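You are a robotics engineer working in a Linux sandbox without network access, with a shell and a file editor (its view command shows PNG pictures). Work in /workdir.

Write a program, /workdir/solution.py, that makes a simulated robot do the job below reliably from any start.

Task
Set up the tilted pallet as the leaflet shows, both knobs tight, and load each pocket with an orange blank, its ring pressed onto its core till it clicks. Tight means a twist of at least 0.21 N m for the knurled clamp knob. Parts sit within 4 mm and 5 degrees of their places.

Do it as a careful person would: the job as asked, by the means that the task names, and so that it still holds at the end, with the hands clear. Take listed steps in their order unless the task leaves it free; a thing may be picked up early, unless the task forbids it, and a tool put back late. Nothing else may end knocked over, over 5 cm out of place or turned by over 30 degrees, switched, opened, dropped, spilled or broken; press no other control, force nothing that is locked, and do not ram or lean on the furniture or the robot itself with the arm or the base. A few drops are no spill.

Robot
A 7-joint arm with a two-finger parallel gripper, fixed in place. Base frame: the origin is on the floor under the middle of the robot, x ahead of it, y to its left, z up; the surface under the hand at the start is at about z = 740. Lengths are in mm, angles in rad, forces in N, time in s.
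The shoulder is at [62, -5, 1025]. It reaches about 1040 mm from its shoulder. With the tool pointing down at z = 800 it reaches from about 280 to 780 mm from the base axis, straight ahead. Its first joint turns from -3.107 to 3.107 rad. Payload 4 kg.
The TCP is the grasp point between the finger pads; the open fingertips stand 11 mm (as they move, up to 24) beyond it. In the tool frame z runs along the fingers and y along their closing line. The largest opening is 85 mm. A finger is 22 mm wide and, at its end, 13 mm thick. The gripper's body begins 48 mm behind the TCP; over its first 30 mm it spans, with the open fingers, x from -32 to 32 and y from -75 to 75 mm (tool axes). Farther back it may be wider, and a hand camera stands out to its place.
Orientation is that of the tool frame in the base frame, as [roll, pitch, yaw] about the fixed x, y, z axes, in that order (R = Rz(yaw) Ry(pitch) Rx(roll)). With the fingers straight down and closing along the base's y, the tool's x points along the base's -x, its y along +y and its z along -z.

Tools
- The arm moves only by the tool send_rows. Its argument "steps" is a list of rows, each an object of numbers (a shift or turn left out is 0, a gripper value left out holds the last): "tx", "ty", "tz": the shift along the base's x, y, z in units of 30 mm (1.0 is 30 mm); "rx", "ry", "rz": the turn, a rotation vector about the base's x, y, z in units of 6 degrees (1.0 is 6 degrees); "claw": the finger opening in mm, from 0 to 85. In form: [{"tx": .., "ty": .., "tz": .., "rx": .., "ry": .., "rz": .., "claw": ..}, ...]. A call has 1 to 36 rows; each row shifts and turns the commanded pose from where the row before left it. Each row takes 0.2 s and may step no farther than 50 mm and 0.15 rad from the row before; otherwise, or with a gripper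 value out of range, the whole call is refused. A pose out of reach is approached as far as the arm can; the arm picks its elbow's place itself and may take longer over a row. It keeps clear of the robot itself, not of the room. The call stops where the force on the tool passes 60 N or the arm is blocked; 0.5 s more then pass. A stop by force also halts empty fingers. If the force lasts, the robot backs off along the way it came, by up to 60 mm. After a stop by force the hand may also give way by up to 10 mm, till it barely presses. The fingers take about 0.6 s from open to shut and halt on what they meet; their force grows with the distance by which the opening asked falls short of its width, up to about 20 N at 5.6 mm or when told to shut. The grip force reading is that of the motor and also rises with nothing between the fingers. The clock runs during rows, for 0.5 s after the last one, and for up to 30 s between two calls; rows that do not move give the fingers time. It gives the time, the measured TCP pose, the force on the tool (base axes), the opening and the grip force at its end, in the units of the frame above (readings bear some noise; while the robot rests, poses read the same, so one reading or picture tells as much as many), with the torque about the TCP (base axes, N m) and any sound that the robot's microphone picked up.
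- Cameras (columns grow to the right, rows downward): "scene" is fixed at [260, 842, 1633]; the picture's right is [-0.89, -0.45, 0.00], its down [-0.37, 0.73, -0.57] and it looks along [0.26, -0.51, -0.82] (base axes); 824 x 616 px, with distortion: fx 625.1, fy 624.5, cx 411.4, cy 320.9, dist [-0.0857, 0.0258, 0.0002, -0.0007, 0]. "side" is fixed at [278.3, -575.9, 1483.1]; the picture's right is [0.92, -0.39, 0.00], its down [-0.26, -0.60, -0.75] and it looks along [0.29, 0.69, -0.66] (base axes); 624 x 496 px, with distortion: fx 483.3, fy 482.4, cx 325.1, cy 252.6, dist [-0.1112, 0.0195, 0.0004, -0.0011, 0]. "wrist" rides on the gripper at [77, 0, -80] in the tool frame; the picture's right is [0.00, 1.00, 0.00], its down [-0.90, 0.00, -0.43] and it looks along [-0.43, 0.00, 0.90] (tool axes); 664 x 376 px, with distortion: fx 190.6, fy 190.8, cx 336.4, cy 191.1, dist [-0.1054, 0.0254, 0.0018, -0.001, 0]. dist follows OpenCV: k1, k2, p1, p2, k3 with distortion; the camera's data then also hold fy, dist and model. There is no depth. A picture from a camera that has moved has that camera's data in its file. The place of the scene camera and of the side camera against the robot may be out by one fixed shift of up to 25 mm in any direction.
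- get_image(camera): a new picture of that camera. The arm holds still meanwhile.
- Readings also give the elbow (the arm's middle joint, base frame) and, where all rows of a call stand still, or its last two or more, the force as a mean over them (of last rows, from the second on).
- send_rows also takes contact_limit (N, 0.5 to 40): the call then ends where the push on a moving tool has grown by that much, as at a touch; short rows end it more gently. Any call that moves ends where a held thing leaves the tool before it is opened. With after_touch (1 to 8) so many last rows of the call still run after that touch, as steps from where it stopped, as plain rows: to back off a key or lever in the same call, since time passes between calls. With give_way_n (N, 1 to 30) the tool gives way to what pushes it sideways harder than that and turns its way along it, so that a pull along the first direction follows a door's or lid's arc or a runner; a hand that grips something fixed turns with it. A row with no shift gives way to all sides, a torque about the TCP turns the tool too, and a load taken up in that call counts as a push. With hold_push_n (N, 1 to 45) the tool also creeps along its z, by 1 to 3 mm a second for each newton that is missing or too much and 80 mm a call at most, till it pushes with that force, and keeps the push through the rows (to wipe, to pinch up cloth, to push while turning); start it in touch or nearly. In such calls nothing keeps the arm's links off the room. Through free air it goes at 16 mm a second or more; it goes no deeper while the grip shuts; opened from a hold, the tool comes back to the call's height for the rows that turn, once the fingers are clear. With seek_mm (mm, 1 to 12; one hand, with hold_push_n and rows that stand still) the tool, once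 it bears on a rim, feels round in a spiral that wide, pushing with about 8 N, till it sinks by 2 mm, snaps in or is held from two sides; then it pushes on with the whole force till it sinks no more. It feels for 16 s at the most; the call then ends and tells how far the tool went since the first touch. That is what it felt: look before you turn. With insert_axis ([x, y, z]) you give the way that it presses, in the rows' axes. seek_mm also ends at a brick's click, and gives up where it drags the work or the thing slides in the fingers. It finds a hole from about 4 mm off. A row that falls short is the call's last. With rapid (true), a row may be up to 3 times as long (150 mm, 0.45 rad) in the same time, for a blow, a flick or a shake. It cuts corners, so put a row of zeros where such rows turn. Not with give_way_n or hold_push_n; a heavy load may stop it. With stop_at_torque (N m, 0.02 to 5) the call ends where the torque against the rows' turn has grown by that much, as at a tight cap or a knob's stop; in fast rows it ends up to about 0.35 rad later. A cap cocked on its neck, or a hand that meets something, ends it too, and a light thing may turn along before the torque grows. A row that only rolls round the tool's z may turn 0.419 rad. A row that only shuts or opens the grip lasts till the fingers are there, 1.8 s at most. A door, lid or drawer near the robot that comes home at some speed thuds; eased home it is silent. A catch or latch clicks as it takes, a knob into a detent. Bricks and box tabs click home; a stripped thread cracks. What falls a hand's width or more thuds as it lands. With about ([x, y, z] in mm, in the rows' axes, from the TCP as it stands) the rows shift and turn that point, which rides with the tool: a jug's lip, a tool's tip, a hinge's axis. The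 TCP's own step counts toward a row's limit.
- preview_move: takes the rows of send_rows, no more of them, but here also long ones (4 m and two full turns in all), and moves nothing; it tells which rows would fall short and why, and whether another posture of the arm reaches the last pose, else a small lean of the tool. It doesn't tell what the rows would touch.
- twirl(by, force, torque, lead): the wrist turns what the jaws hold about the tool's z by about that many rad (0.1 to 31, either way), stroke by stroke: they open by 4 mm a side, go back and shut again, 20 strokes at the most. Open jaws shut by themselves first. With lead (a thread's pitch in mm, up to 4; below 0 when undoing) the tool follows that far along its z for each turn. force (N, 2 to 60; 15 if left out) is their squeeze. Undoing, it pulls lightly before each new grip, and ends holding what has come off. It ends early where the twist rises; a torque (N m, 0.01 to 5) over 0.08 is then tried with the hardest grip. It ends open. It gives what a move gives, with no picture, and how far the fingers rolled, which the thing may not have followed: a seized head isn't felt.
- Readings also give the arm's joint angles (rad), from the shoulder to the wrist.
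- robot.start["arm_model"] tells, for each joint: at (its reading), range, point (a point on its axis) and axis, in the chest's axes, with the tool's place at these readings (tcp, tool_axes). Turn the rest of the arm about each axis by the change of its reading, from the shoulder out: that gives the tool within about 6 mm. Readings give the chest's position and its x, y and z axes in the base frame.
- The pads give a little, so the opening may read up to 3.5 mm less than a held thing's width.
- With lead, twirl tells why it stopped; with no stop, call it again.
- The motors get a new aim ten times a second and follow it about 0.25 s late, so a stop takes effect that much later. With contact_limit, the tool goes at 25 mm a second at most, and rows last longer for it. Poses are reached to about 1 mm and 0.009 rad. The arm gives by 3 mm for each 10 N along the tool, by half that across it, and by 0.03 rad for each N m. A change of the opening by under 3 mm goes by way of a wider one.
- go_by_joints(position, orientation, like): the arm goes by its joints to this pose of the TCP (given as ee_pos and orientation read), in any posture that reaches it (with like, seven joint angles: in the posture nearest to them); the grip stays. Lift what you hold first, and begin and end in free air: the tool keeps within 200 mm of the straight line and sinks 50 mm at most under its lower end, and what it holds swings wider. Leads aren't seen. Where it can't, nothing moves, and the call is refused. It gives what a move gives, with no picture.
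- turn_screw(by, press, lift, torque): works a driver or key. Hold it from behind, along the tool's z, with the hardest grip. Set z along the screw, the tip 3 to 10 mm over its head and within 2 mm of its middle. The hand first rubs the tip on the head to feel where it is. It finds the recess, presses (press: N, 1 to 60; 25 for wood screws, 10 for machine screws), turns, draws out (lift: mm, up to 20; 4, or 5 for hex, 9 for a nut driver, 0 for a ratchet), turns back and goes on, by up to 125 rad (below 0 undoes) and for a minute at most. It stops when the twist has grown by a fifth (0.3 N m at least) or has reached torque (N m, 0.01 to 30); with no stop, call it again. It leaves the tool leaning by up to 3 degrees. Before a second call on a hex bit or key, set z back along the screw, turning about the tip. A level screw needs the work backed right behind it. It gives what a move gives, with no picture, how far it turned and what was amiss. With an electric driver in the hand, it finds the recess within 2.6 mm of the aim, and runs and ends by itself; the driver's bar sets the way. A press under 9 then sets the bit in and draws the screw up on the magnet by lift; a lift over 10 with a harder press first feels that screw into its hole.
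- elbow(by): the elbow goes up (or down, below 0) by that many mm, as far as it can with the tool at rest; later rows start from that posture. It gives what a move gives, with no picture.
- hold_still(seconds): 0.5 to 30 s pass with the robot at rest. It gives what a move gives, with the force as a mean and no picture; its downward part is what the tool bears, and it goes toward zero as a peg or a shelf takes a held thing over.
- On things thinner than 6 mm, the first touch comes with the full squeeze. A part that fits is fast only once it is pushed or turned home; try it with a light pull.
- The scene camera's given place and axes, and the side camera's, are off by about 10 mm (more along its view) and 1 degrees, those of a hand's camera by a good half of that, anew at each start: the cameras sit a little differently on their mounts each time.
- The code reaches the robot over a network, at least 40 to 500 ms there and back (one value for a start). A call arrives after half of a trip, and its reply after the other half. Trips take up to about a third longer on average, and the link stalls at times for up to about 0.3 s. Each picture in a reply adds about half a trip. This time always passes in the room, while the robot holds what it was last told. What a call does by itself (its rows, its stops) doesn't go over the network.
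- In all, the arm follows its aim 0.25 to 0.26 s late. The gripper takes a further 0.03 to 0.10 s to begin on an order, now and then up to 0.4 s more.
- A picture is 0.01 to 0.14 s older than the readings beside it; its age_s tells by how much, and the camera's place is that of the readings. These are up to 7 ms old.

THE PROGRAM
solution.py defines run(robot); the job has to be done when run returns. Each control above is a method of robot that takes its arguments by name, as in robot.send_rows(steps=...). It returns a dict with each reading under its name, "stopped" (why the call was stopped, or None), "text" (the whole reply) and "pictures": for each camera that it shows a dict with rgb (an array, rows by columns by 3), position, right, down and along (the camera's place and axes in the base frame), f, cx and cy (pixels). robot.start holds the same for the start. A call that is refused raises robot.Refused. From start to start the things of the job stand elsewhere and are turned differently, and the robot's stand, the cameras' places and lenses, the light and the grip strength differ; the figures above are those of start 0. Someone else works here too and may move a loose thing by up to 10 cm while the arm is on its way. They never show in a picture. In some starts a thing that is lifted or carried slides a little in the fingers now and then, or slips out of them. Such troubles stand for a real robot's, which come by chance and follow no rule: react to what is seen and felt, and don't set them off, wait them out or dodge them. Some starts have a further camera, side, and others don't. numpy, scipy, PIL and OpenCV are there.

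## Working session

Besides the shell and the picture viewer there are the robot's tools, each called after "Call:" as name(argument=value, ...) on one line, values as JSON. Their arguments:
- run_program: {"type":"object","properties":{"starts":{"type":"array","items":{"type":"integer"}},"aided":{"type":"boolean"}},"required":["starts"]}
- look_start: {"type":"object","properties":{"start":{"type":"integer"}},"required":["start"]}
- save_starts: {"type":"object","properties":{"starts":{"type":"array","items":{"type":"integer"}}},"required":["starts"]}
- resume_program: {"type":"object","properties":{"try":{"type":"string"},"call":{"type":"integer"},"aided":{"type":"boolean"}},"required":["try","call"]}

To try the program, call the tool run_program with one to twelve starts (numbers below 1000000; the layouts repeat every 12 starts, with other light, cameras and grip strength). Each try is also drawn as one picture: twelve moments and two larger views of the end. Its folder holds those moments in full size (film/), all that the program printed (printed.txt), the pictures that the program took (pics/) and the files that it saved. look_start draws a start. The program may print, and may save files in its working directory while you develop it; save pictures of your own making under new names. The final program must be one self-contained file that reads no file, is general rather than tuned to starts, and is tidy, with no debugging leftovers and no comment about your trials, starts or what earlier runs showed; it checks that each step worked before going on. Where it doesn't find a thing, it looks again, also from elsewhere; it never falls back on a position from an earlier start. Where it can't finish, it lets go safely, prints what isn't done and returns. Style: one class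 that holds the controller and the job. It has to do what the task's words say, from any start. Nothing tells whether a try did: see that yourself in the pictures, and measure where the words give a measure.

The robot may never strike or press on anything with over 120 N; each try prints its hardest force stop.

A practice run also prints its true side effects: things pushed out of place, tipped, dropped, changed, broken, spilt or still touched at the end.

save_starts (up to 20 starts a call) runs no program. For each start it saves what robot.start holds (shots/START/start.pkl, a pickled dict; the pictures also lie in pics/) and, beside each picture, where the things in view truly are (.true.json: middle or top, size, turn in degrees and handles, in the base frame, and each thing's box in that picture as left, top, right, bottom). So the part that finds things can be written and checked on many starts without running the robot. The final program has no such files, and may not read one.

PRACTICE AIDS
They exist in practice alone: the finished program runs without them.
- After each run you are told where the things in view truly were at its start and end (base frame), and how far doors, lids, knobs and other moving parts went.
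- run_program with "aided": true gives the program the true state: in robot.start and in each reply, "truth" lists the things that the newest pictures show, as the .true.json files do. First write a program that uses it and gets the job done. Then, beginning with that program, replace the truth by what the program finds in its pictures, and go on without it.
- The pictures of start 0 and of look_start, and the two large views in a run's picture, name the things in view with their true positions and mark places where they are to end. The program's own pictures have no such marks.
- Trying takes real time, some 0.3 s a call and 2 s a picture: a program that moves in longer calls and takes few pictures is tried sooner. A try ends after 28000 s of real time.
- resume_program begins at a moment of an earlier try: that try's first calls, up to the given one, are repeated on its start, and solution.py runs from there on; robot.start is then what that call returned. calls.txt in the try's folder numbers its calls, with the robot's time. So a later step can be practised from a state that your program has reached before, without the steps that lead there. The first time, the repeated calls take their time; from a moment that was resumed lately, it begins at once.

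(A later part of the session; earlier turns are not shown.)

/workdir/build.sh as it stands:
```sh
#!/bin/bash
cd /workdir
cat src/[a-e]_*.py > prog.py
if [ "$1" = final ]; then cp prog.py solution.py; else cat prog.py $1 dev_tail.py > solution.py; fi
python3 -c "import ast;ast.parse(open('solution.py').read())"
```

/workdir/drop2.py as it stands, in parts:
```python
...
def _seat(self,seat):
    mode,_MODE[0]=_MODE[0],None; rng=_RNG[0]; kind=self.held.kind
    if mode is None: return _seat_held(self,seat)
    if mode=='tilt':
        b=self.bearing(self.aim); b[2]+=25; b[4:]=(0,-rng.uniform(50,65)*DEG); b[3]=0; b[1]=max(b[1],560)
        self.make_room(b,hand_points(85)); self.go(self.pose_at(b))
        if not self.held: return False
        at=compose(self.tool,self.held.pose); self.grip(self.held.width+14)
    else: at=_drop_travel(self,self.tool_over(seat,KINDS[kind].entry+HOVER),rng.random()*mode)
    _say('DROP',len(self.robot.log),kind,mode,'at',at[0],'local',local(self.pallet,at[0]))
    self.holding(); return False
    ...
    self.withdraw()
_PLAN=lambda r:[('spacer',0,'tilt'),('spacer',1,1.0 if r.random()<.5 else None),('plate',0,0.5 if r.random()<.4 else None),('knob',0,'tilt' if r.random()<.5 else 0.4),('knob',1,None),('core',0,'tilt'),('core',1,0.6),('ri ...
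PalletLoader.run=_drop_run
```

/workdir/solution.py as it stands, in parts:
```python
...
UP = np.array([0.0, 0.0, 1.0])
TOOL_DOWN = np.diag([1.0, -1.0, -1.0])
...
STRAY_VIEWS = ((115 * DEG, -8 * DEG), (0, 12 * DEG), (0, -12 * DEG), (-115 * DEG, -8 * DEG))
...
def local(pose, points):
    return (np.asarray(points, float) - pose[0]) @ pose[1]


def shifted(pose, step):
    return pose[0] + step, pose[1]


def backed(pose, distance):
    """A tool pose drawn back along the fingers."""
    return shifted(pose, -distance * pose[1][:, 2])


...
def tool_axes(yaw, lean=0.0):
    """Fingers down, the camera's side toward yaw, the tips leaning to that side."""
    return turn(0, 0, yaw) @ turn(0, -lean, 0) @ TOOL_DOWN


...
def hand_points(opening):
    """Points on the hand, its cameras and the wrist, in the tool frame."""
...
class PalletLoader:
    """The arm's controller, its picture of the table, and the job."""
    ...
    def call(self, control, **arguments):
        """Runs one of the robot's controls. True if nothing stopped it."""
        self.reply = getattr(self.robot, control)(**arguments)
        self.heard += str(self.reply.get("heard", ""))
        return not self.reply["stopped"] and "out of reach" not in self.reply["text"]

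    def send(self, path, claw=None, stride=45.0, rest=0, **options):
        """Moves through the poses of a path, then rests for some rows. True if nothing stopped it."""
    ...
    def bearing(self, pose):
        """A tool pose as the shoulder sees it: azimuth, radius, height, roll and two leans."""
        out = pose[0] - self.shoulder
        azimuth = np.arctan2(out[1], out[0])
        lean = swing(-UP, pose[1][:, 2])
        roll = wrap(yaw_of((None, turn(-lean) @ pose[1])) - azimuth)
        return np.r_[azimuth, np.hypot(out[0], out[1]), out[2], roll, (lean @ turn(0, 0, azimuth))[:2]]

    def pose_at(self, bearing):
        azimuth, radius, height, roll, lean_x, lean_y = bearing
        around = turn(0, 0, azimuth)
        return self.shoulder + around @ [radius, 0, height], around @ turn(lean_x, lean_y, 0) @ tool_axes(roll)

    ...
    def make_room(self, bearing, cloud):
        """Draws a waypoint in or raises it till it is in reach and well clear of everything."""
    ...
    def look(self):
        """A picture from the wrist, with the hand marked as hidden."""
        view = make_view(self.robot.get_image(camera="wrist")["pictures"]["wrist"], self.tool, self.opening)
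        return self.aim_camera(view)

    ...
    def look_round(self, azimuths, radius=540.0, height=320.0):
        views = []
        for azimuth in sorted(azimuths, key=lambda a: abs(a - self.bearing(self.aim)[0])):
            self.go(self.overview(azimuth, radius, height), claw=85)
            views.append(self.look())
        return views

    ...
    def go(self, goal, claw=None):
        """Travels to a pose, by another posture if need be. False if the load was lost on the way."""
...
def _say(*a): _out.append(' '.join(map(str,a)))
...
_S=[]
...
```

Call:
run_program(starts=[200,201,202,203,204,205,206,207,208,209,210,211])

```text
start 200: the program ran to its end; ended at 887 s after 261 calls; force stops 0; side effects: none; picture: runs/017_start200/film.png
truly, at the start (base frame, mm): pocket plate middle [576.0, 240.0, 754.0], turned -92.0 degrees; brass spacer middle [349.0, 64.0, 748.0], turned 92.0 degrees; brass spacer middle [435.0, -163.0, 748.0], turned -144.0 degrees; orange cored blank middle [514.0, -419.0, 766.0], turned -86.0 degrees; orange cored blank middle [543.0, -335.0, 766.0], turned -113.0 degrees; orange cored blank middle [460.0, -526.0, 766.0], turned 6.0 degrees; orange cored blank middle [364.0, -566.0, 766.0], turned 116.0 degrees; orange cored blank middle [664.0, -307.0, 766.0], turned 13.0 degrees; knurled clamp knob middle [455.0, -347.0, 750.0], turned -81.0 degrees; knurled clamp knob middle [676.0, -180.0, 750.0], turned -165.0 degrees; orange blank ring middle [454.0, -655.0, 756.0], turned -85.0 degrees; orange blank ring middle [537.0, -528.0, 756.0], turned -5.0 degrees; orange blank ring middle [380.0, -379.0, 756.0], turned 69.0 degrees; orange blank ring middle [673.0, -617.0, 756.0], turned -77.0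 degrees; orange blank ring middle [764.0, -435.0, 756.0], turned 67.0 degrees
truly, at the end (base frame, mm): pocket plate middle [541.0, -100.0, 810.0], turned -90.0 degrees; brass spacer middle [579.0, 22.0, 799.0], turned 78.0 degrees; brass spacer middle [579.0, -223.0, 799.0], turned -174.0 degrees; orange cored blank middle [572.0, -150.0, 816.0], turned -100.0 degrees; orange cored blank middle [510.0, -100.0, 797.0], turned -97.0 degrees; orange cored blank middle [510.0, -199.0, 797.0], turned 37.0 degrees; orange cored blank middle [572.0, -50.0, 816.0], turned 129.0 degrees; orange cored blank middle [510.0, 1.0, 797.0], turned 45.0 degrees; knurled clamp knob middle [573.0, 22.0, 820.0], turned -90.0 degrees; knurled clamp knob middle [573.0, -222.0, 820.0], turned 143.0 degrees; orange blank ring middle [502.0, 1.0, 822.0], turned -85.0 degrees; orange blank ring middle [564.0, -150.0, 842.0], turned -21.0 degrees; orange blank ring middle [564.0, -50.0, 842.0], turned 84.0 degrees; orange blank ring middle [502.0, -199.0, 822.0], turned -2.0 degrees; orange blank ring middle [502.0, -100.0, 822.0], turned 141.0 degrees; leaflet middle [875.0, -151.0, 873.0], turned -86.0 degrees
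The pallet is set up and loaded.
calls 262 real 1175 in calls 947 seated 15

start 201: the program ran to its end; ended at 964 s after 255 calls; force stops 0; side effects: none; picture: runs/017_start201/film.png
truly, at the start (base frame, mm): pocket plate middle [239.0, 643.0, 754.0], turned 27.0 degrees; brass spacer middle [364.0, 298.0, 748.0], turned -106.0 degrees; brass spacer middle [164.0, 439.0, 748.0], turned -62.0 degrees; orange cored blank middle [676.0, 278.0, 766.0], turned 179.0 degrees; orange cored blank middle [543.0, 33.0, 766.0], turned -162.0 degrees; orange cored blank middle [851.0, 342.0, 766.0], turned 5.0 degrees; orange cored blank middle [699.0, 128.0, 766.0], turned 53.0 degrees; orange cored blank middle [616.0, 423.0, 766.0], turned 65.0 degrees; knurled clamp knob middle [246.0, 411.0, 750.0], turned -127.0 degrees; knurled clamp knob middle [418.0, 221.0, 750.0], turned 48.0 degrees; orange blank ring middle [460.0, 112.0, 756.0], turned 174.0 degrees; orange blank ring middle [747.0, 230.0, 756.0], turned -41.0 degrees; orange blank ring middle [568.0, 506.0, 756.0], turned 81.0 degrees; orange blank ring middle [564.0, 162.0, 756.0], turned -152.0 degrees; orange blank ring middle [653.0, 53.0, 756.0], turned 2.0 degrees
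truly, at the end (base frame, mm): pocket plate middle [454.0, 383.0, 811.0], turned -45.0 degrees; brass spacer middle [393.0, 496.0, 799.0], turned -90.0 degrees; brass spacer middle [567.0, 323.0, 799.0], turned -106.0 degrees; orange cored blank middle [361.0, 432.0, 797.0], turned -152.0 degrees; orange cored blank middle [511.0, 371.0, 817.0], turned -72.0 degrees; orange cored blank middle [503.0, 291.0, 797.0], turned 67.0 degrees; orange cored blank middle [440.0, 442.0, 817.0], turned 38.0 degrees; orange cored blank middle [431.0, 361.0, 797.0], turned 82.0 degrees; knurled clamp knob middle [562.0, 319.0, 820.0], turned 179.0 degrees; knurled clamp knob middle [389.0, 491.0, 820.0], turned 55.0 degrees; orange blank ring middle [435.0, 436.0, 842.0], turned 173.0 degrees; orange blank ring middle [497.0, 285.0, 823.0], turned -13.0 degrees; orange blank ring middle [426.0, 356.0, 822.0], turned 83.0 degrees; orange blank ring middle [355.0, 427.0, 822.0], turned -106.0 degrees; orange blank ring middle [506.0, 365.0, 842.0], turned 78.0 degrees
The pallet is set up and loaded.
calls 256 real 1141 in calls 943 seated 15

start 202: the program ran to its end; ended at 1303 s after 452 calls; force stops 0; side effects: none; picture: runs/017_start202/film.png
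truly, at the start (base frame, mm): pocket plate middle [243.0, 742.0, 754.0], turned -58.0 degrees; brass spacer middle [230.0, 434.0, 748.0], turned 11.0 degrees; brass spacer middle [288.0, 332.0, 748.0], turned -15.0 degrees; orange cored blank middle [351.0, 302.0, 766.0], turned -67.0 degrees; orange cored blank middle [670.0, 75.0, 766.0], turned 20.0 degrees; orange cored blank middle [546.0, 67.0, 766.0], turned -100.0 degrees; orange cored blank middle [592.0, 153.0, 766.0], turned -163.0 degrees; orange cored blank middle [670.0, 326.0, 766.0], turned 67.0 degrees; knurled clamp knob middle [315.0, 224.0, 750.0], turned 164.0 degrees; knurled clamp knob middle [384.0, 195.0, 750.0], turned 53.0 degrees; orange blank ring middle [615.0, -26.0, 756.0], turned 42.0 degrees; orange blank ring middle [617.0, 423.0, 756.0], turned -67.0 degrees; orange blank ring middle [757.0, 258.0, 756.0], turned 46.0 degrees; orange blank ring middle [774.0, 42.0, 756.0], turned -118.0 degrees; orange blank ring middle [830.0, 122.0, 756.0], turned -179.0 degrees
truly, at the end (base frame, mm): pocket plate middle [453.0, 382.0, 810.0], turned -45.0 degrees; brass spacer middle [394.0, 495.0, 799.0], turned -5.0 degrees; brass spacer middle [567.0, 323.0, 799.0], turned 14.0 degrees; orange cored blank middle [511.0, 369.0, 816.0], turned -177.0 degrees; orange cored blank middle [431.0, 360.0, 797.0], turned 17.0 degrees; orange cored blank middle [360.0, 431.0, 797.0], turned -52.0 degrees; orange cored blank middle [440.0, 441.0, 816.0], turned -177.0 degrees; orange cored blank middle [502.0, 289.0, 797.0], turned 84.0 degrees; knurled clamp knob middle [562.0, 319.0, 820.0], turned 129.0 degrees; knurled clamp knob middle [389.0, 491.0, 820.0], turned 60.0 degrees; orange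 blank ring middle [434.0, 436.0, 842.0], turned 57.0 degrees; orange blank ring middle [354.0, 425.0, 822.0], turned -67.0 degrees; orange blank ring middle [426.0, 354.0, 822.0], turned 30.0 degrees; orange blank ring middle [506.0, 363.0, 842.0], turned -43.0 degrees; orange blank ring middle [496.0, 283.0, 822.0], turned 85.0 degrees
The pallet is set up and loaded.
calls 453 real 1577 in calls 1242 seated 15

start 203: the program ran to its end; ended at 889 s after 272 calls; force stops 0; side effects: none; picture: runs/017_start203/film.png
truly, at the start (base frame, mm): pocket plate middle [60.0, 769.0, 754.0], turned 155.0 degrees; brass spacer middle [161.0, 400.0, 748.0], turned 55.0 degrees; brass spacer middle [281.0, 323.0, 748.0], turned 162.0 degrees; orange cored blank middle [388.0, 184.0, 766.0], turned -40.0 degrees; orange cored blank middle [516.0, 68.0, 766.0], turned -144.0 degrees; orange cored blank middle [582.0, 289.0, 766.0], turned 4.0 degrees; orange cored blank middle [750.0, 174.0, 766.0], turned 73.0 degrees; orange cored blank middle [641.0, 472.0, 766.0], turned 134.0 degrees; knurled clamp knob middle [155.0, 521.0, 750.0], turned -24.0 degrees; knurled clamp knob middle [306.0, 381.0, 750.0], turned 104.0 degrees; orange blank ring middle [551.0, 145.0, 756.0], turned -58.0 degrees; orange blank ring middle [496.0, 228.0, 756.0], turned 14.0 degrees; orange blank ring middle [557.0, 400.0, 756.0], turned -40.0 degrees; orange blank ring middle [642.0, 221.0, 756.0], turned 163.0 degrees; orange blank ring middle [698.0, 382.0, 756.0], turned 71.0 degrees
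truly, at the end (base frame, mm): pocket plate middle [347.0, 490.0, 811.0], turned -45.0 degrees; brass spacer middle [287.0, 602.0, 799.0], turned 56.0 degrees; brass spacer middle [460.0, 430.0, 799.0], turned 147.0 degrees; orange cored blank middle [335.0, 547.0, 817.0], turned 36.0 degrees; orange cored blank middle [254.0, 539.0, 797.0], turned -97.0 degrees; orange cored blank middle [404.0, 477.0, 816.0], turned 66.0 degrees; orange cored blank middle [324.0, 467.0, 797.0], turned 118.0 degrees; orange cored blank middle [395.0, 397.0, 797.0], turned 178.0 degrees; knurled clamp knob middle [456.0, 425.0, 820.0], turned -49.0 degrees; knurled clamp knob middle [283.0, 597.0, 820.0], turned 115.0 degrees; orange blank ring middle [329.0, 542.0, 842.0], turned 32.0 degrees; orange blank ring middle [399.0, 471.0, 842.0], turned 59.0 degrees; orange blank ring middle [319.0, 462.0, 822.0], turned 35.0 degrees; orange blank ring middle [248.0, 534.0, 823.0], turned -168.0 degrees; orange blank ring middle [389.0, 391.0, 822.0], turned 131.0 degrees; leaflet middle [497.0, 745.0, 873.0], turned -51.0 degrees
The pallet is set up and loaded.
calls 273 real 1145 in calls 932 seated 15

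start 204: the program ran to its end; ended at 935 s after 302 calls; force stops 0; side effects: none; picture: runs/017_start204/film.png
truly, at the start (base frame, mm): pocket plate middle [625.0, 566.0, 754.0], turned -75.0 degrees; brass spacer middle [503.0, 152.0, 748.0], turned 5.0 degrees; brass spacer middle [674.0, -17.0, 748.0], turned 161.0 degrees; orange cored blank middle [500.0, 218.0, 766.0], turned 179.0 degrees; orange cored blank middle [769.0, -60.0, 766.0], turned 77.0 degrees; orange cored blank middle [473.0, -151.0, 766.0], turned 56.0 degrees; orange cored blank middle [510.0, 37.0, 766.0], turned -170.0 degrees; orange cored blank middle [798.0, 150.0, 766.0], turned -177.0 degrees; knurled clamp knob middle [490.0, 344.0, 750.0], turned 133.0 degrees; knurled clamp knob middle [463.0, 290.0, 750.0], turned 7.0 degrees; orange blank ring middle [745.0, -148.0, 756.0], turned -125.0 degrees; orange blank ring middle [587.0, -47.0, 756.0], turned -71.0 degrees; orange blank ring middle [724.0, -283.0, 756.0], turned 33.0 degrees; orange blank ring middle [617.0, -213.0, 756.0], turned 158.0 degrees; orange blank ring middle [470.0, -241.0, 756.0], turned 7.0 degrees
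truly, at the end (base frame, mm): pocket plate middle [641.0, 201.0, 811.0], turned -90.0 degrees; brass spacer middle [679.0, 77.0, 799.0], turned -71.0 degrees; brass spacer middle [679.0, 321.0, 799.0], turned -141.0 degrees; orange cored blank middle [673.0, 250.0, 816.0], turned -150.0 degrees; orange cored blank middle [610.0, 200.0, 797.0], turned 93.0 degrees; orange cored blank middle [610.0, 301.0, 797.0], turned 86.0 degrees; orange cored blank middle [673.0, 150.0, 816.0], turned -124.0 degrees; orange cored blank middle [610.0, 101.0, 797.0], turned -162.0 degrees; knurled clamp knob middle [673.0, 322.0, 820.0], turned 99.0 degrees; knurled clamp knob middle [673.0, 78.0, 820.0], turned -90.0 degrees; orange blank ring middle [602.0, 200.0, 822.0], turned -94.0 degrees; orange blank ring middle [665.0, 150.0, 842.0], turned -42.0 degrees; orange blank ring middle [602.0, 101.0, 822.0], turned 79.0 degrees; orange blank ring middle [602.0, 301.0, 822.0], turned 173.0 degrees; orange blank ring middle [665.0, 250.0, 842.0], turned 97.0 degrees
The pallet is set up and loaded.
calls 303 real 1190 in calls 971 seated 15

start 205: the program ran to its end; ended at 923 s after 285 calls; force stops 0; side effects: none; picture: runs/017_start205/film.png
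truly, at the start (base frame, mm): pocket plate middle [101.0, 613.0, 754.0], turned -123.0 degrees; brass spacer middle [124.0, 368.0, 748.0], turned -42.0 degrees; brass spacer middle [265.0, 335.0, 748.0], turned 15.0 degrees; orange cored blank middle [558.0, -50.0, 766.0], turned 100.0 degrees; orange cored blank middle [534.0, 226.0, 766.0], turned 9.0 degrees; orange cored blank middle [634.0, -7.0, 766.0], turned 43.0 degrees; orange cored blank middle [767.0, 3.0, 766.0], turned -110.0 degrees; orange cored blank middle [808.0, 188.0, 766.0], turned -55.0 degrees; knurled clamp knob middle [281.0, 236.0, 750.0], turned 103.0 degrees; knurled clamp knob middle [552.0, 393.0, 750.0], turned -116.0 degrees; orange blank ring middle [568.0, 84.0, 756.0], turned -62.0 degrees; orange blank ring middle [758.0, 322.0, 756.0], turned -155.0 degrees; orange blank ring middle [699.0, 218.0, 756.0], turned -179.0 degrees; orange blank ring middle [733.0, 122.0, 756.0], turned 165.0 degrees; orange blank ring middle [388.0, 125.0, 756.0], turned 41.0 degrees
truly, at the end (base frame, mm): pocket plate middle [383.0, 382.0, 810.0], turned -45.0 degrees; brass spacer middle [496.0, 323.0, 799.0], turned -85.0 degrees; brass spacer middle [323.0, 495.0, 799.0], turned 14.0 degrees; orange cored blank middle [290.0, 431.0, 797.0], turned 159.0 degrees; orange cored blank middle [442.0, 369.0, 816.0], turned 69.0 degrees; orange cored blank middle [370.0, 440.0, 816.0], turned 149.0 degrees; orange cored blank middle [360.0, 361.0, 797.0], turned -64.0 degrees; orange cored blank middle [431.0, 289.0, 797.0], turned 37.0 degrees; knurled clamp knob middle [318.0, 491.0, 820.0], turned 96.0 degrees; knurled clamp knob middle [491.0, 319.0, 820.0], turned -155.0 degrees; orange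 blank ring middle [285.0, 425.0, 822.0], turned -33.0 degrees; orange blank ring middle [426.0, 283.0, 822.0], turned -94.0 degrees; orange blank ring middle [364.0, 434.0, 842.0], turned -180.0 degrees; orange blank ring middle [436.0, 363.0, 842.0], turned -135.0 degrees; orange blank ring middle [355.0, 355.0, 822.0], turned 72.0 degrees; leaflet middle [574.0, 641.0, 873.0], turned -35.0 degrees
The pallet is set up and loaded.
calls 286 real 1198 in calls 1008 seated 15

start 206: the program ran to its end; ended at 890 s after 273 calls; force stops 0; side effects: none; picture: runs/017_start206/film.png
truly, at the start (base frame, mm): pocket plate middle [543.0, 538.0, 754.0], turned -5.0 degrees; brass spacer middle [358.0, 150.0, 748.0], turned 150.0 degrees; brass spacer middle [473.0, -31.0, 748.0], turned 54.0 degrees; orange cored blank middle [338.0, -135.0, 766.0], turned 100.0 degrees; orange cored blank middle [424.0, 81.0, 766.0], turned -50.0 degrees; orange cored blank middle [483.0, -274.0, 766.0], turned 89.0 degrees; orange cored blank middle [799.0, -46.0, 766.0], turned -100.0 degrees; orange cored blank middle [681.0, -95.0, 766.0], turned -50.0 degrees; knurled clamp knob middle [425.0, 360.0, 750.0], turned 45.0 degrees; knurled clamp knob middle [341.0, 236.0, 750.0], turned -59.0 degrees; orange blank ring middle [386.0, -252.0, 756.0], turned -22.0 degrees; orange blank ring middle [556.0, -74.0, 756.0], turned -108.0 degrees; orange blank ring middle [644.0, -191.0, 756.0], turned -178.0 degrees; orange blank ring middle [502.0, -177.0, 756.0], turned -169.0 degrees; orange blank ring middle [702.0, -274.0, 756.0], turned 23.0 degrees
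truly, at the end (base frame, mm): pocket plate middle [541.0, 200.0, 811.0], turned -90.0 degrees; brass spacer middle [579.0, 77.0, 799.0], turned 149.0 degrees; brass spacer middle [580.0, 322.0, 800.0], turned 85.0 degrees; orange cored blank middle [512.0, 299.0, 797.0], turned 142.0 degrees; orange cored blank middle [574.0, 249.0, 817.0], turned -6.0 degrees; orange cored blank middle [574.0, 149.0, 817.0], turned 163.0 degrees; orange cored blank middle [510.0, 99.0, 797.0], turned -144.0 degrees; orange cored blank middle [511.0, 199.0, 797.0], turned -21.0 degrees; knurled clamp knob middle [573.0, 78.0, 820.0], turned 25.0 degrees; knurled clamp knob middle [573.0, 322.0, 820.0], turned -99.0 degrees; orange blank ring middle [503.0, 199.0, 822.0], turned 54.0 degrees; orange blank ring middle [566.0, 149.0, 842.0], turned -65.0 degrees; orange blank ring middle [566.0, 249.0, 842.0], turned -102.0 degrees; orange blank ring middle [504.0, 299.0, 823.0], turned -138.0 degrees; orange blank ring middle [502.0, 99.0, 822.0], turned 69.0 degrees
The pallet is set up and loaded.
calls 274 real 1167 in calls 971 seated 15

start 207: the program ran to its end; ended at 1053 s after 279 calls; force stops 0; side effects: none; picture: runs/017_start207/film.png
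truly, at the start (base frame, mm): pocket plate middle [139.0, 651.0, 754.0], turned -97.0 degrees; brass spacer middle [229.0, 481.0, 748.0], turned 119.0 degrees; brass spacer middle [332.0, 558.0, 748.0], turned -69.0 degrees; orange cored blank middle [453.0, 111.0, 766.0], turned 77.0 degrees; orange cored blank middle [655.0, 275.0, 766.0], turned 133.0 degrees; orange cored blank middle [635.0, 50.0, 766.0], turned -154.0 degrees; orange cored blank middle [659.0, 154.0, 766.0], turned 8.0 degrees; orange cored blank middle [711.0, 359.0, 766.0], turned 167.0 degrees; knurled clamp knob middle [329.0, 308.0, 750.0], turned -140.0 degrees; knurled clamp knob middle [431.0, 252.0, 750.0], turned 26.0 degrees; orange blank ring middle [533.0, 30.0, 756.0], turned -157.0 degrees; orange blank ring middle [544.0, 170.0, 756.0], turned 87.0 degrees; orange blank ring middle [512.0, 528.0, 756.0], turned -76.0 degrees; orange blank ring middle [771.0, 62.0, 756.0], turned 2.0 degrees; orange blank ring middle [770.0, 235.0, 756.0], turned -161.0 degrees
truly, at the end (base frame, mm): pocket plate middle [453.0, 382.0, 810.0], turned -45.0 degrees; brass spacer middle [394.0, 496.0, 800.0], turned 59.0 degrees; brass spacer middle [567.0, 323.0, 799.0], turned -144.0 degrees; orange cored blank middle [511.0, 370.0, 816.0], turned 152.0 degrees; orange cored blank middle [431.0, 360.0, 797.0], turned 163.0 degrees; orange cored blank middle [360.0, 431.0, 797.0], turned -93.0 degrees; orange cored blank middle [440.0, 440.0, 816.0], turned -8.0 degrees; orange cored blank middle [501.0, 290.0, 797.0], turned -163.0 degrees; knurled clamp knob middle [389.0, 491.0, 820.0], turned -150.0 degrees; knurled clamp knob middle [562.0, 319.0, 820.0], turned -12.0 degrees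; orange blank ring middle [435.0, 435.0, 842.0], turned -142.0 degrees; orange blank ring middle [505.0, 364.0, 842.0], turned 103.0 degrees; orange blank ring middle [425.0, 355.0, 822.0], turned -74.0 degrees; orange blank ring middle [354.0, 426.0, 822.0], turned 53.0 degrees; orange blank ring middle [496.0, 284.0, 822.0], turned -113.0 degrees
The pallet is set up and loaded.
calls 280 real 1314 in calls 1081 seated 15

start 208: the program ran to its end; ended at 1109 s after 316 calls; force stops 0; side effects: none; picture: runs/017_start208/film.png
truly, at the start (base frame, mm): pocket plate middle [148.0, 733.0, 754.0], turned -21.0 degrees; brass spacer middle [480.0, 558.0, 748.0], turned -89.0 degrees; brass spacer middle [528.0, 543.0, 748.0], turned 107.0 degrees; orange cored blank middle [209.0, 464.0, 766.0], turned 139.0 degrees; orange cored blank middle [599.0, 223.0, 766.0], turned 10.0 degrees; orange cored blank middle [699.0, 187.0, 766.0], turned 142.0 degrees; orange cored blank middle [831.0, 309.0, 766.0], turned 2.0 degrees; orange cored blank middle [602.0, 446.0, 766.0], turned -159.0 degrees; knurled clamp knob middle [292.0, 326.0, 750.0], turned 108.0 degrees; knurled clamp knob middle [251.0, 399.0, 750.0], turned 65.0 degrees; orange blank ring middle [523.0, 55.0, 756.0], turned 71.0 degrees; orange blank ring middle [692.0, 346.0, 756.0], turned 147.0 degrees; orange blank ring middle [620.0, 98.0, 756.0], turned 11.0 degrees; orange blank ring middle [442.0, 152.0, 756.0], turned 105.0 degrees; orange blank ring middle [506.0, 260.0, 756.0], turned -148.0 degrees
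truly, at the end (base frame, mm): pocket plate middle [383.0, 454.0, 811.0], turned -45.0 degrees; brass spacer middle [496.0, 393.0, 799.0], turned -88.0 degrees; brass spacer middle [323.0, 566.0, 799.0], turned 136.0 degrees; orange cored blank middle [362.0, 432.0, 797.0], turned 148.0 degrees; orange cored blank middle [441.0, 441.0, 817.0], turned 87.0 degrees; orange cored blank middle [370.0, 512.0, 817.0], turned -128.0 degrees; orange cored blank middle [432.0, 361.0, 797.0], turned 95.0 degrees; orange cored blank middle [290.0, 502.0, 797.0], turned -144.0 degrees; knurled clamp knob middle [319.0, 562.0, 820.0], turned 85.0 degrees; knurled clamp knob middle [491.0, 389.0, 820.0], turned -9.0 degrees; orange blank ring middle [284.0, 497.0, 822.0], turned 116.0 degrees; orange blank ring middle [426.0, 355.0, 822.0], turned 161.0 degrees; orange blank ring middle [364.0, 506.0, 842.0], turned 10.0 degrees; orange blank ring middle [435.0, 435.0, 842.0], turned 164.0 degrees; orange blank ring middle [356.0, 426.0, 823.0], turned -69.0 degrees
The pallet is set up and loaded.
calls 317 real 1420 in calls 1145 seated 15

start 209: the program ran to its end; ended at 859 s after 258 calls; force stops 0; side effects: none; picture: runs/017_start209/film.png
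truly, at the start (base frame, mm): pocket plate middle [31.0, 681.0, 754.0], turned -147.0 degrees; brass spacer middle [116.0, 564.0, 748.0], turned -127.0 degrees; brass spacer middle [447.0, 593.0, 748.0], turned 49.0 degrees; orange cored blank middle [402.0, 143.0, 766.0], turned -112.0 degrees; orange cored blank middle [723.0, 93.0, 766.0], turned -87.0 degrees; orange cored blank middle [514.0, 110.0, 766.0], turned 65.0 degrees; orange cored blank middle [534.0, 260.0, 766.0], turned 93.0 degrees; orange cored blank middle [572.0, 435.0, 766.0], turned 177.0 degrees; knurled clamp knob middle [80.0, 422.0, 750.0], turned -160.0 degrees; knurled clamp knob middle [438.0, 523.0, 750.0], turned 28.0 degrees; orange blank ring middle [592.0, 54.0, 756.0], turned 125.0 degrees; orange blank ring middle [307.0, 258.0, 756.0], turned -45.0 degrees; orange blank ring middle [756.0, 338.0, 756.0], turned -103.0 degrees; orange blank ring middle [616.0, 154.0, 756.0], turned 159.0 degrees; orange blank ring middle [648.0, 273.0, 756.0], turned 30.0 degrees
truly, at the end (base frame, mm): pocket plate middle [312.0, 453.0, 811.0], turned -45.0 degrees; brass spacer middle [252.0, 567.0, 799.0], turned -158.0 degrees; brass spacer middle [425.0, 394.0, 799.0], turned 50.0 degrees; orange cored blank middle [361.0, 360.0, 797.0], turned -96.0 degrees; orange cored blank middle [291.0, 431.0, 797.0], turned -42.0 degrees; orange cored blank middle [300.0, 511.0, 816.0], turned 156.0 degrees; orange cored blank middle [370.0, 440.0, 816.0], turned 153.0 degrees; orange cored blank middle [220.0, 502.0, 797.0], turned -169.0 degrees; knurled clamp knob middle [248.0, 562.0, 820.0], turned 160.0 degrees; knurled clamp knob middle [420.0, 390.0, 820.0], turned 5.0 degrees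; orange blank ring middle [214.0, 496.0, 822.0], turned 169.0 degrees; orange blank ring middle [285.0, 425.0, 822.0], turned -16.0 degrees; orange blank ring middle [356.0, 355.0, 822.0], turned -28.0 degrees; orange blank ring middle [294.0, 505.0, 842.0], turned -109.0 degrees; orange blank ring middle [365.0, 435.0, 842.0], turned 76.0 degrees
The pallet is set up and loaded.
calls 259 real 1127 in calls 928 seated 15

start 210: the program ran to its end; ended at 940 s after 318 calls; force stops 0; side effects: none; picture: runs/017_start210/film.png
truly, at the start (base frame, mm): pocket plate middle [598.0, 574.0, 754.0], turned 98.0 degrees; brass spacer middle [741.0, 332.0, 748.0], turned -176.0 degrees; brass spacer middle [400.0, -121.0, 748.0], turned -138.0 degrees; orange cored blank middle [374.0, 42.0, 766.0], turned -13.0 degrees; orange cored blank middle [562.0, -48.0, 766.0], turned -4.0 degrees; orange cored blank middle [383.0, -211.0, 766.0], turned 24.0 degrees; orange cored blank middle [665.0, 112.0, 766.0], turned -47.0 degrees; orange cored blank middle [656.0, -14.0, 766.0], turned -4.0 degrees; knurled clamp knob middle [448.0, 295.0, 750.0], turned 2.0 degrees; knurled clamp knob middle [426.0, 350.0, 750.0], turned 31.0 degrees; orange blank ring middle [378.0, -45.0, 756.0], turned -80.0 degrees; orange blank ring middle [459.0, -19.0, 756.0], turned -7.0 degrees; orange blank ring middle [845.0, -140.0, 756.0], turned -72.0 degrees; orange blank ring middle [535.0, -154.0, 756.0], turned -160.0 degrees; orange blank ring middle [627.0, -150.0, 756.0], turned -164.0 degrees
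truly, at the end (base frame, mm): pocket plate middle [541.0, 201.0, 810.0], turned -90.0 degrees; brass spacer middle [579.0, 78.0, 799.0], turned 138.0 degrees; brass spacer middle [579.0, 322.0, 799.0], turned -65.0 degrees; orange cored blank middle [509.0, 301.0, 797.0], turned -12.0 degrees; orange cored blank middle [573.0, 151.0, 816.0], turned 42.0 degrees; orange cored blank middle [573.0, 250.0, 816.0], turned 126.0 degrees; orange cored blank middle [510.0, 100.0, 797.0], turned -33.0 degrees; orange cored blank middle [509.0, 200.0, 797.0], turned 28.0 degrees; knurled clamp knob middle [573.0, 78.0, 820.0], turned 167.0 degrees; knurled clamp knob middle [573.0, 322.0, 820.0], turned 60.0 degrees; orange blank ring middle [502.0, 301.0, 822.0], turned -51.0 degrees; orange blank ring middle [502.0, 200.0, 822.0], turned -7.0 degrees; orange blank ring middle [502.0, 100.0, 822.0], turned 18.0 degrees; orange blank ring middle [565.0, 151.0, 842.0], turned -114.0 degrees; orange blank ring middle [565.0, 250.0, 842.0], turned -89.0 degrees; leaflet middle [868.0, 292.0, 873.0], turned -90.0 degrees
The pallet is set up and loaded.
calls 319 real 1151 in calls 986 seated 15

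start 211: the program ran to its end; ended at 955 s after 274 calls; force stops 0; side effects: none; picture: runs/017_start211/film.png
truly, at the start (base frame, mm): pocket plate middle [189.0, 655.0, 754.0], turned -45.0 degrees; brass spacer middle [450.0, 337.0, 748.0], turned 175.0 degrees; brass spacer middle [248.0, 445.0, 748.0], turned -164.0 degrees; orange cored blank middle [450.0, 221.0, 766.0], turned 173.0 degrees; orange cored blank middle [810.0, 311.0, 766.0], turned 155.0 degrees; orange cored blank middle [753.0, 103.0, 766.0], turned 38.0 degrees; orange cored blank middle [738.0, 240.0, 766.0], turned 103.0 degrees; orange cored blank middle [691.0, -25.0, 766.0], turned 173.0 degrees; knurled clamp knob middle [273.0, 390.0, 750.0], turned 11.0 degrees; knurled clamp knob middle [626.0, 249.0, 750.0], turned -73.0 degrees; orange blank ring middle [648.0, 56.0, 756.0], turned -39.0 degrees; orange blank ring middle [535.0, 166.0, 756.0], turned -11.0 degrees; orange blank ring middle [617.0, 539.0, 756.0], turned 101.0 degrees; orange blank ring middle [880.0, 105.0, 756.0], turned 140.0 degrees; orange blank ring middle [754.0, 407.0, 756.0], turned -95.0 degrees
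truly, at the end (base frame, mm): pocket plate middle [489.0, 418.0, 811.0], turned -45.0 degrees; brass spacer middle [602.0, 359.0, 799.0], turned 159.0 degrees; brass spacer middle [429.0, 531.0, 799.0], turned 180.0 degrees; orange cored blank middle [476.0, 476.0, 817.0], turned 143.0 degrees; orange cored blank middle [539.0, 326.0, 797.0], turned -145.0 degrees; orange cored blank middle [396.0, 467.0, 797.0], turned 84.0 degrees; orange cored blank middle [468.0, 396.0, 797.0], turned 132.0 degrees; orange cored blank middle [548.0, 406.0, 817.0], turned -96.0 degrees; knurled clamp knob middle [424.0, 527.0, 820.0], turned -43.0 degrees; knurled clamp knob middle [597.0, 354.0, 820.0], turned -65.0 degrees; orange blank ring middle [542.0, 400.0, 842.0], turned 36.0 degrees; orange blank ring middle [471.0, 471.0, 842.0], turned -12.0 degrees; orange blank ring middle [390.0, 461.0, 822.0], turned 103.0 degrees; orange blank ring middle [533.0, 320.0, 823.0], turned -129.0 degrees; orange blank ring middle [462.0, 391.0, 822.0], turned -35.0 degrees
The pallet is set up and loaded.
calls 275 real 1249 in calls 969 seated 15
```

```bash
cd /workdir && python3 an.py 017 135
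```

```text
#### 017_start200 calls 262 real 1175 in calls 947 seated 15
#### 017_start201 calls 256 real 1141 in calls 943 seated 15
spacer0  #30 send_rows seek [-122.1 31.8 28. ] w 18.1 row 4: it sank and bears again, or [[4.9, 4.8, ']
core4  #175 check_hold -> None [-0.8 -0. 1.7 0. 0.2 0. ] share 0.50 n 10
#### 017_start202 calls 453 real 1577 in calls 1242 seated 15
core0  #134 send_rows [] [-37. -2.5 122.6] w 0.0 row 13: the held thing left the too []
core0  #134 go [424.7 423.9 892.9] -> False 
core0  #138 examine core -> core[352.8 321.5 768.1] near [338.7 307.8 761.6] tilt 92 sc 1.00
core0  #136 search core -> True 
core0  #135 recover -> None 
core0  #155 set_down [446.4 446.1 791.7] -> core[315.2 309.6 767. ] 
core0  #162 examine core -> core[315.4 310.9 768.6] near [333.9 291.6 767. ] tilt 93 sc 1.08
core0  #177 set_down [446.4 446.1 791.7] -> core[338. 287.6 739.6] 
core0  #184 examine core -> core[338.1 289.3 739.6] near [338. 287.6 765.6] tilt 0 sc 0.84
core2  #244 examine core -> core[682.6 76.9 739.6] near [666.6 89.4 761.6] tilt 0 sc 0.85
core2  #236 search core -> True 
core2  #235 recover -> None 
ring4  #376 send_rows [] [314.4 61.8 43.2] w 0.2 row 11: the held thing left the too []
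ring4  #376 go [485.3 269.3 875.4] -> False 
ring4  #380 examine ring -> ring[850.7 205.6 772. ] near [850.4 206.5 761.6] tilt 179 sc 0.74
ring4  #378 search ring -> True 
ring4  #377 recover -> None 
ring4  #393 set_down [500.3 287.8 807.5] -> ring[716. 179.9 766.9] 
ring4  #402 examine ring -> ring[714.2 181. 766.6] near [719.9 164.4 766.9] tilt 89 sc 0.93
ring4  #419 set_down [500.3 287.8 807.5] -> ring[719.9 164.4 739.6] 
ring4  #429 examine ring -> ring[720.5 162.7 739.6] near [719.9 164.4 755.6] tilt 0 sc 0.95
#### 017_start203 calls 273 real 1145 in calls 932 seated 15
#### 017_start204 calls 303 real 1190 in calls 971 seated 15
spacer0  #27 see_again spacer[674.4 -17.7 739.6] -> spacer[ 663. -106.8 739.6] 
spacer0  #43 send_rows seek [-121.1 32. 24.9] w 17.8 row 4: it sank and bears again, or [[-0.7, -0.9']
#### 017_start205 calls 286 real 1198 in calls 1008 seated 15
  #1 survey -> None [389.2 388.8 782.3] table 739.9 mount [-4.5 3.7 -7.3] ['c', 'c', 'c', 'c', 'k', 'k', 'r', 'r', 'r', 'r', 'r', 's', '
#### 017_start206 calls 274 real 1167 in calls 971 seated 15
plate0  #56 see_again plate[543. 537.6 739.7] -> plate[584.3 611.4 739.7] 
#### 017_start207 calls 280 real 1314 in calls 1081 seated 15
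plate0  #64 send_rows seek [-0.8 46.1 46. ] w 14.1 row 4: it sank and bears again, or [[0.7, 1.2, ']
ring2  #222 send_rows [] [233.5 50.7 51.6] w 0.0 row 14: the held thing left the too []
ring2  #222 go [342.3 412.9 874.1] -> False 
ring2  #226 examine ring -> ring[643.7 159.9 739.9] near [643.2 160. 761.9] tilt 0 sc 0.98
ring2  #224 search ring -> True 
ring2  #223 recover -> None 
#### 017_start208 calls 317 real 1420 in calls 1145 seated 15
core2  #142 send_rows [] [-130.2 -103.4 84.4] w 0.0 row 4: the held thing left the tool []
core2  #146 examine core -> core[217.5 456.8 740.5] near [217.6 452.4 762.5] tilt 0 sc 0.69
core2  #144 search core -> True 
core2  #143 recover -> None 
core3  #175 send_rows [] [-101.9 -71.8 143.3] w 0.1 row 7: the held thing left the tool []
core3  #175 go [344.2 413.8 875. ] -> False 
core3  #179 examine core -> core[230.5 423.2 740.5] near [230. 428.9 762.5] tilt 0 sc 0.81
core3  #177 search core -> True 
core3  #176 recover -> None 
core3  #194 send_rows [] [-43.8 -58.4 139.2] w 0.0 row 7: the held thing left the tool []
core3  #194 go [344.7 414.5 874.7] -> False 
core3  #204 examine core -> core[242.4 424.1 740.5] near [250.1 418.3 762.5] tilt 0 sc 0.81
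core3  #196 search core -> True 
core3  #195 recover -> None 
#### 017_start209 calls 259 real 1127 in calls 928 seated 15
#### 017_start210 calls 319 real 1151 in calls 986 seated 15
plate0  #67 check_hold -> None [ 1.6 0.4 -0.6 0.1 -0.5 0.2] share 0.91 n 145
core2  #168 see_again core[374.7 42. 740. ] -> core[408.8 82.7 740.1] 
core2  #170 see_again core[408.8 82.7 740.1] -> core[426.4 103.3 740.1] 
#### 017_start211 calls 275 real 1249 in calls 969 seated 15
```

View /workdir/runs/017_start202/film.png

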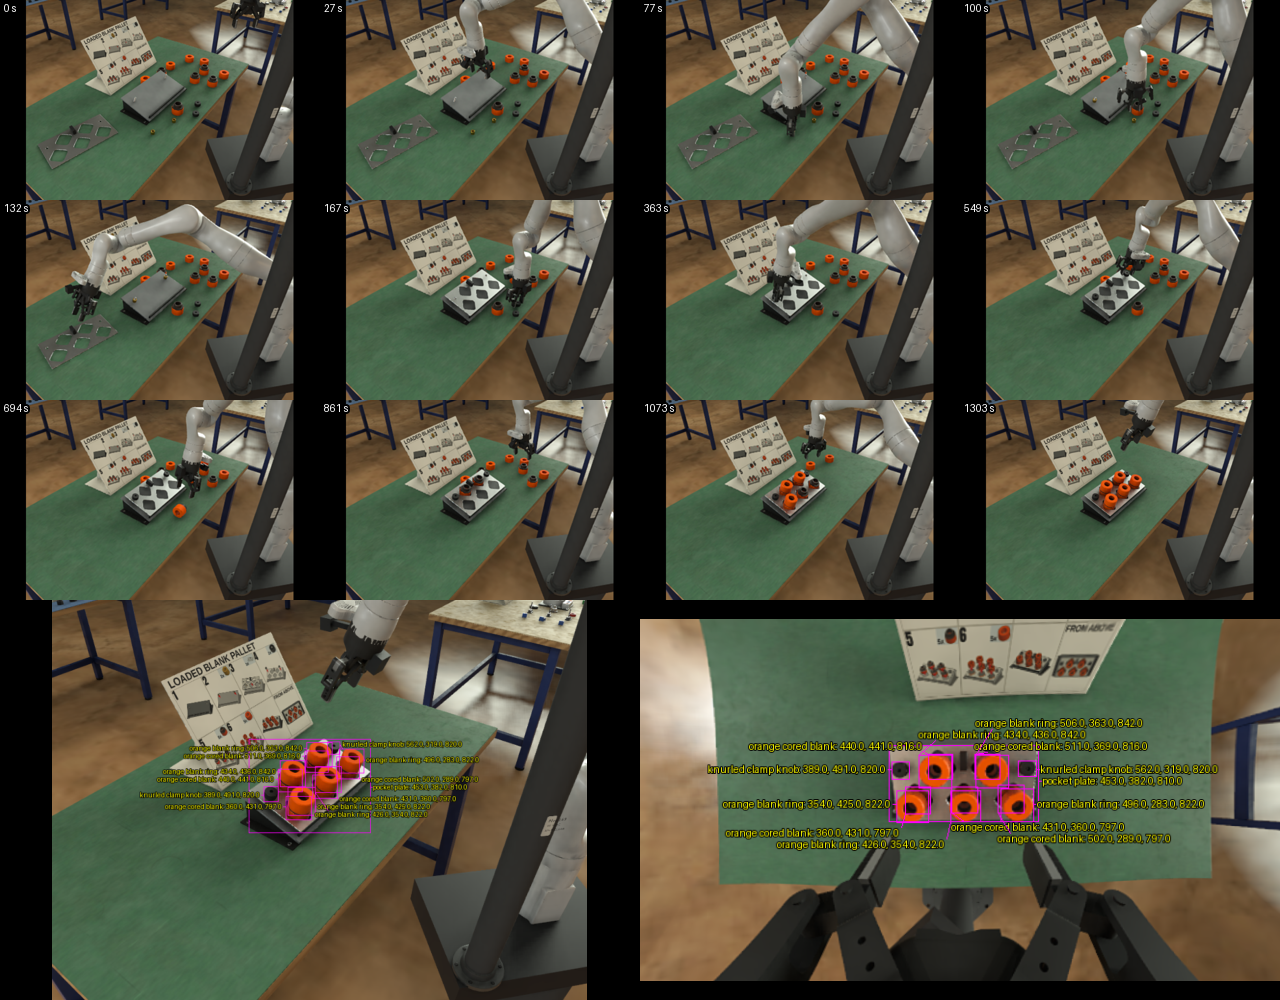

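```bash
cd /workdir && cp solution.py solution_dev017.py && cp -r src src_017 && python3 - <<'E'
s=open('drop2.py').read()
a=s.index('_PLAN=lambda'); b=s.index('PalletLoader.run=')
s=s[:a]+"_PLAN=lambda r:[('spacer',0,None),('spacer',1,None),('plate',0,1.0)]+[('knob',0,None)]*int(r.random()<0.3)\n"+s[b:]
s=s[s.index('_NM='):]
s=s.replace("rng.random()*mode","(0.15+0.7*rng.random())*mode")
s+='''
_tighten=PalletLoader.tighten; _N=[0]
def _tight(self,seat):
    global LEAST_KNOB_TURN
    LEAST_KNOB_TURN=99 if _N[0]==0 else 25; _N[0]+=1
    return _tighten(self,seat)
PalletLoader.tighten=_tight
_recover=PalletLoader.recover
def _rec(self):
    self.send([shifted(self.aim,50*UP)],claw=85); self.call('hold_still',seconds=1.0)
    az,r=self.bearing(self.tool)[:2]; self.look_round([az],np.clip(r,420,650))
    T=[t for t in self.robot.log[-1][2]['truth'] if t['name']=='pocket plate']
    if T:
        c=np.array(T[0]['centre']); _say('PLATE',c,'local',local(self.pallet,c),'tilt',T[0]['tilt'],'yaw',T[0]['yaw'])
        if T[0]['tilt']>1:
            _S.append((len(self.robot.log),'askew',(T[0],),_pk.dumps({k:v for k,v in self.__dict__.items() if k not in('robot','reply','dbg')})))
            az=self.bearing((c,TOOL_DOWN))[0]
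            for yaw,lean in STRAY_VIEWS:
                b=self.bearing(backed((c,tool_axes(az+yaw,lean)),190)); self.make_room(b,hand_points(85)); self.go(self.pose_at(b),claw=85); self.look()
            raise RuntimeError('askew')
    _recover(self)
PalletLoader.recover=_rec
'''
open('drop3.py','w').write(s)
E
./build.sh drop3.py
```

```text
(no output)
```

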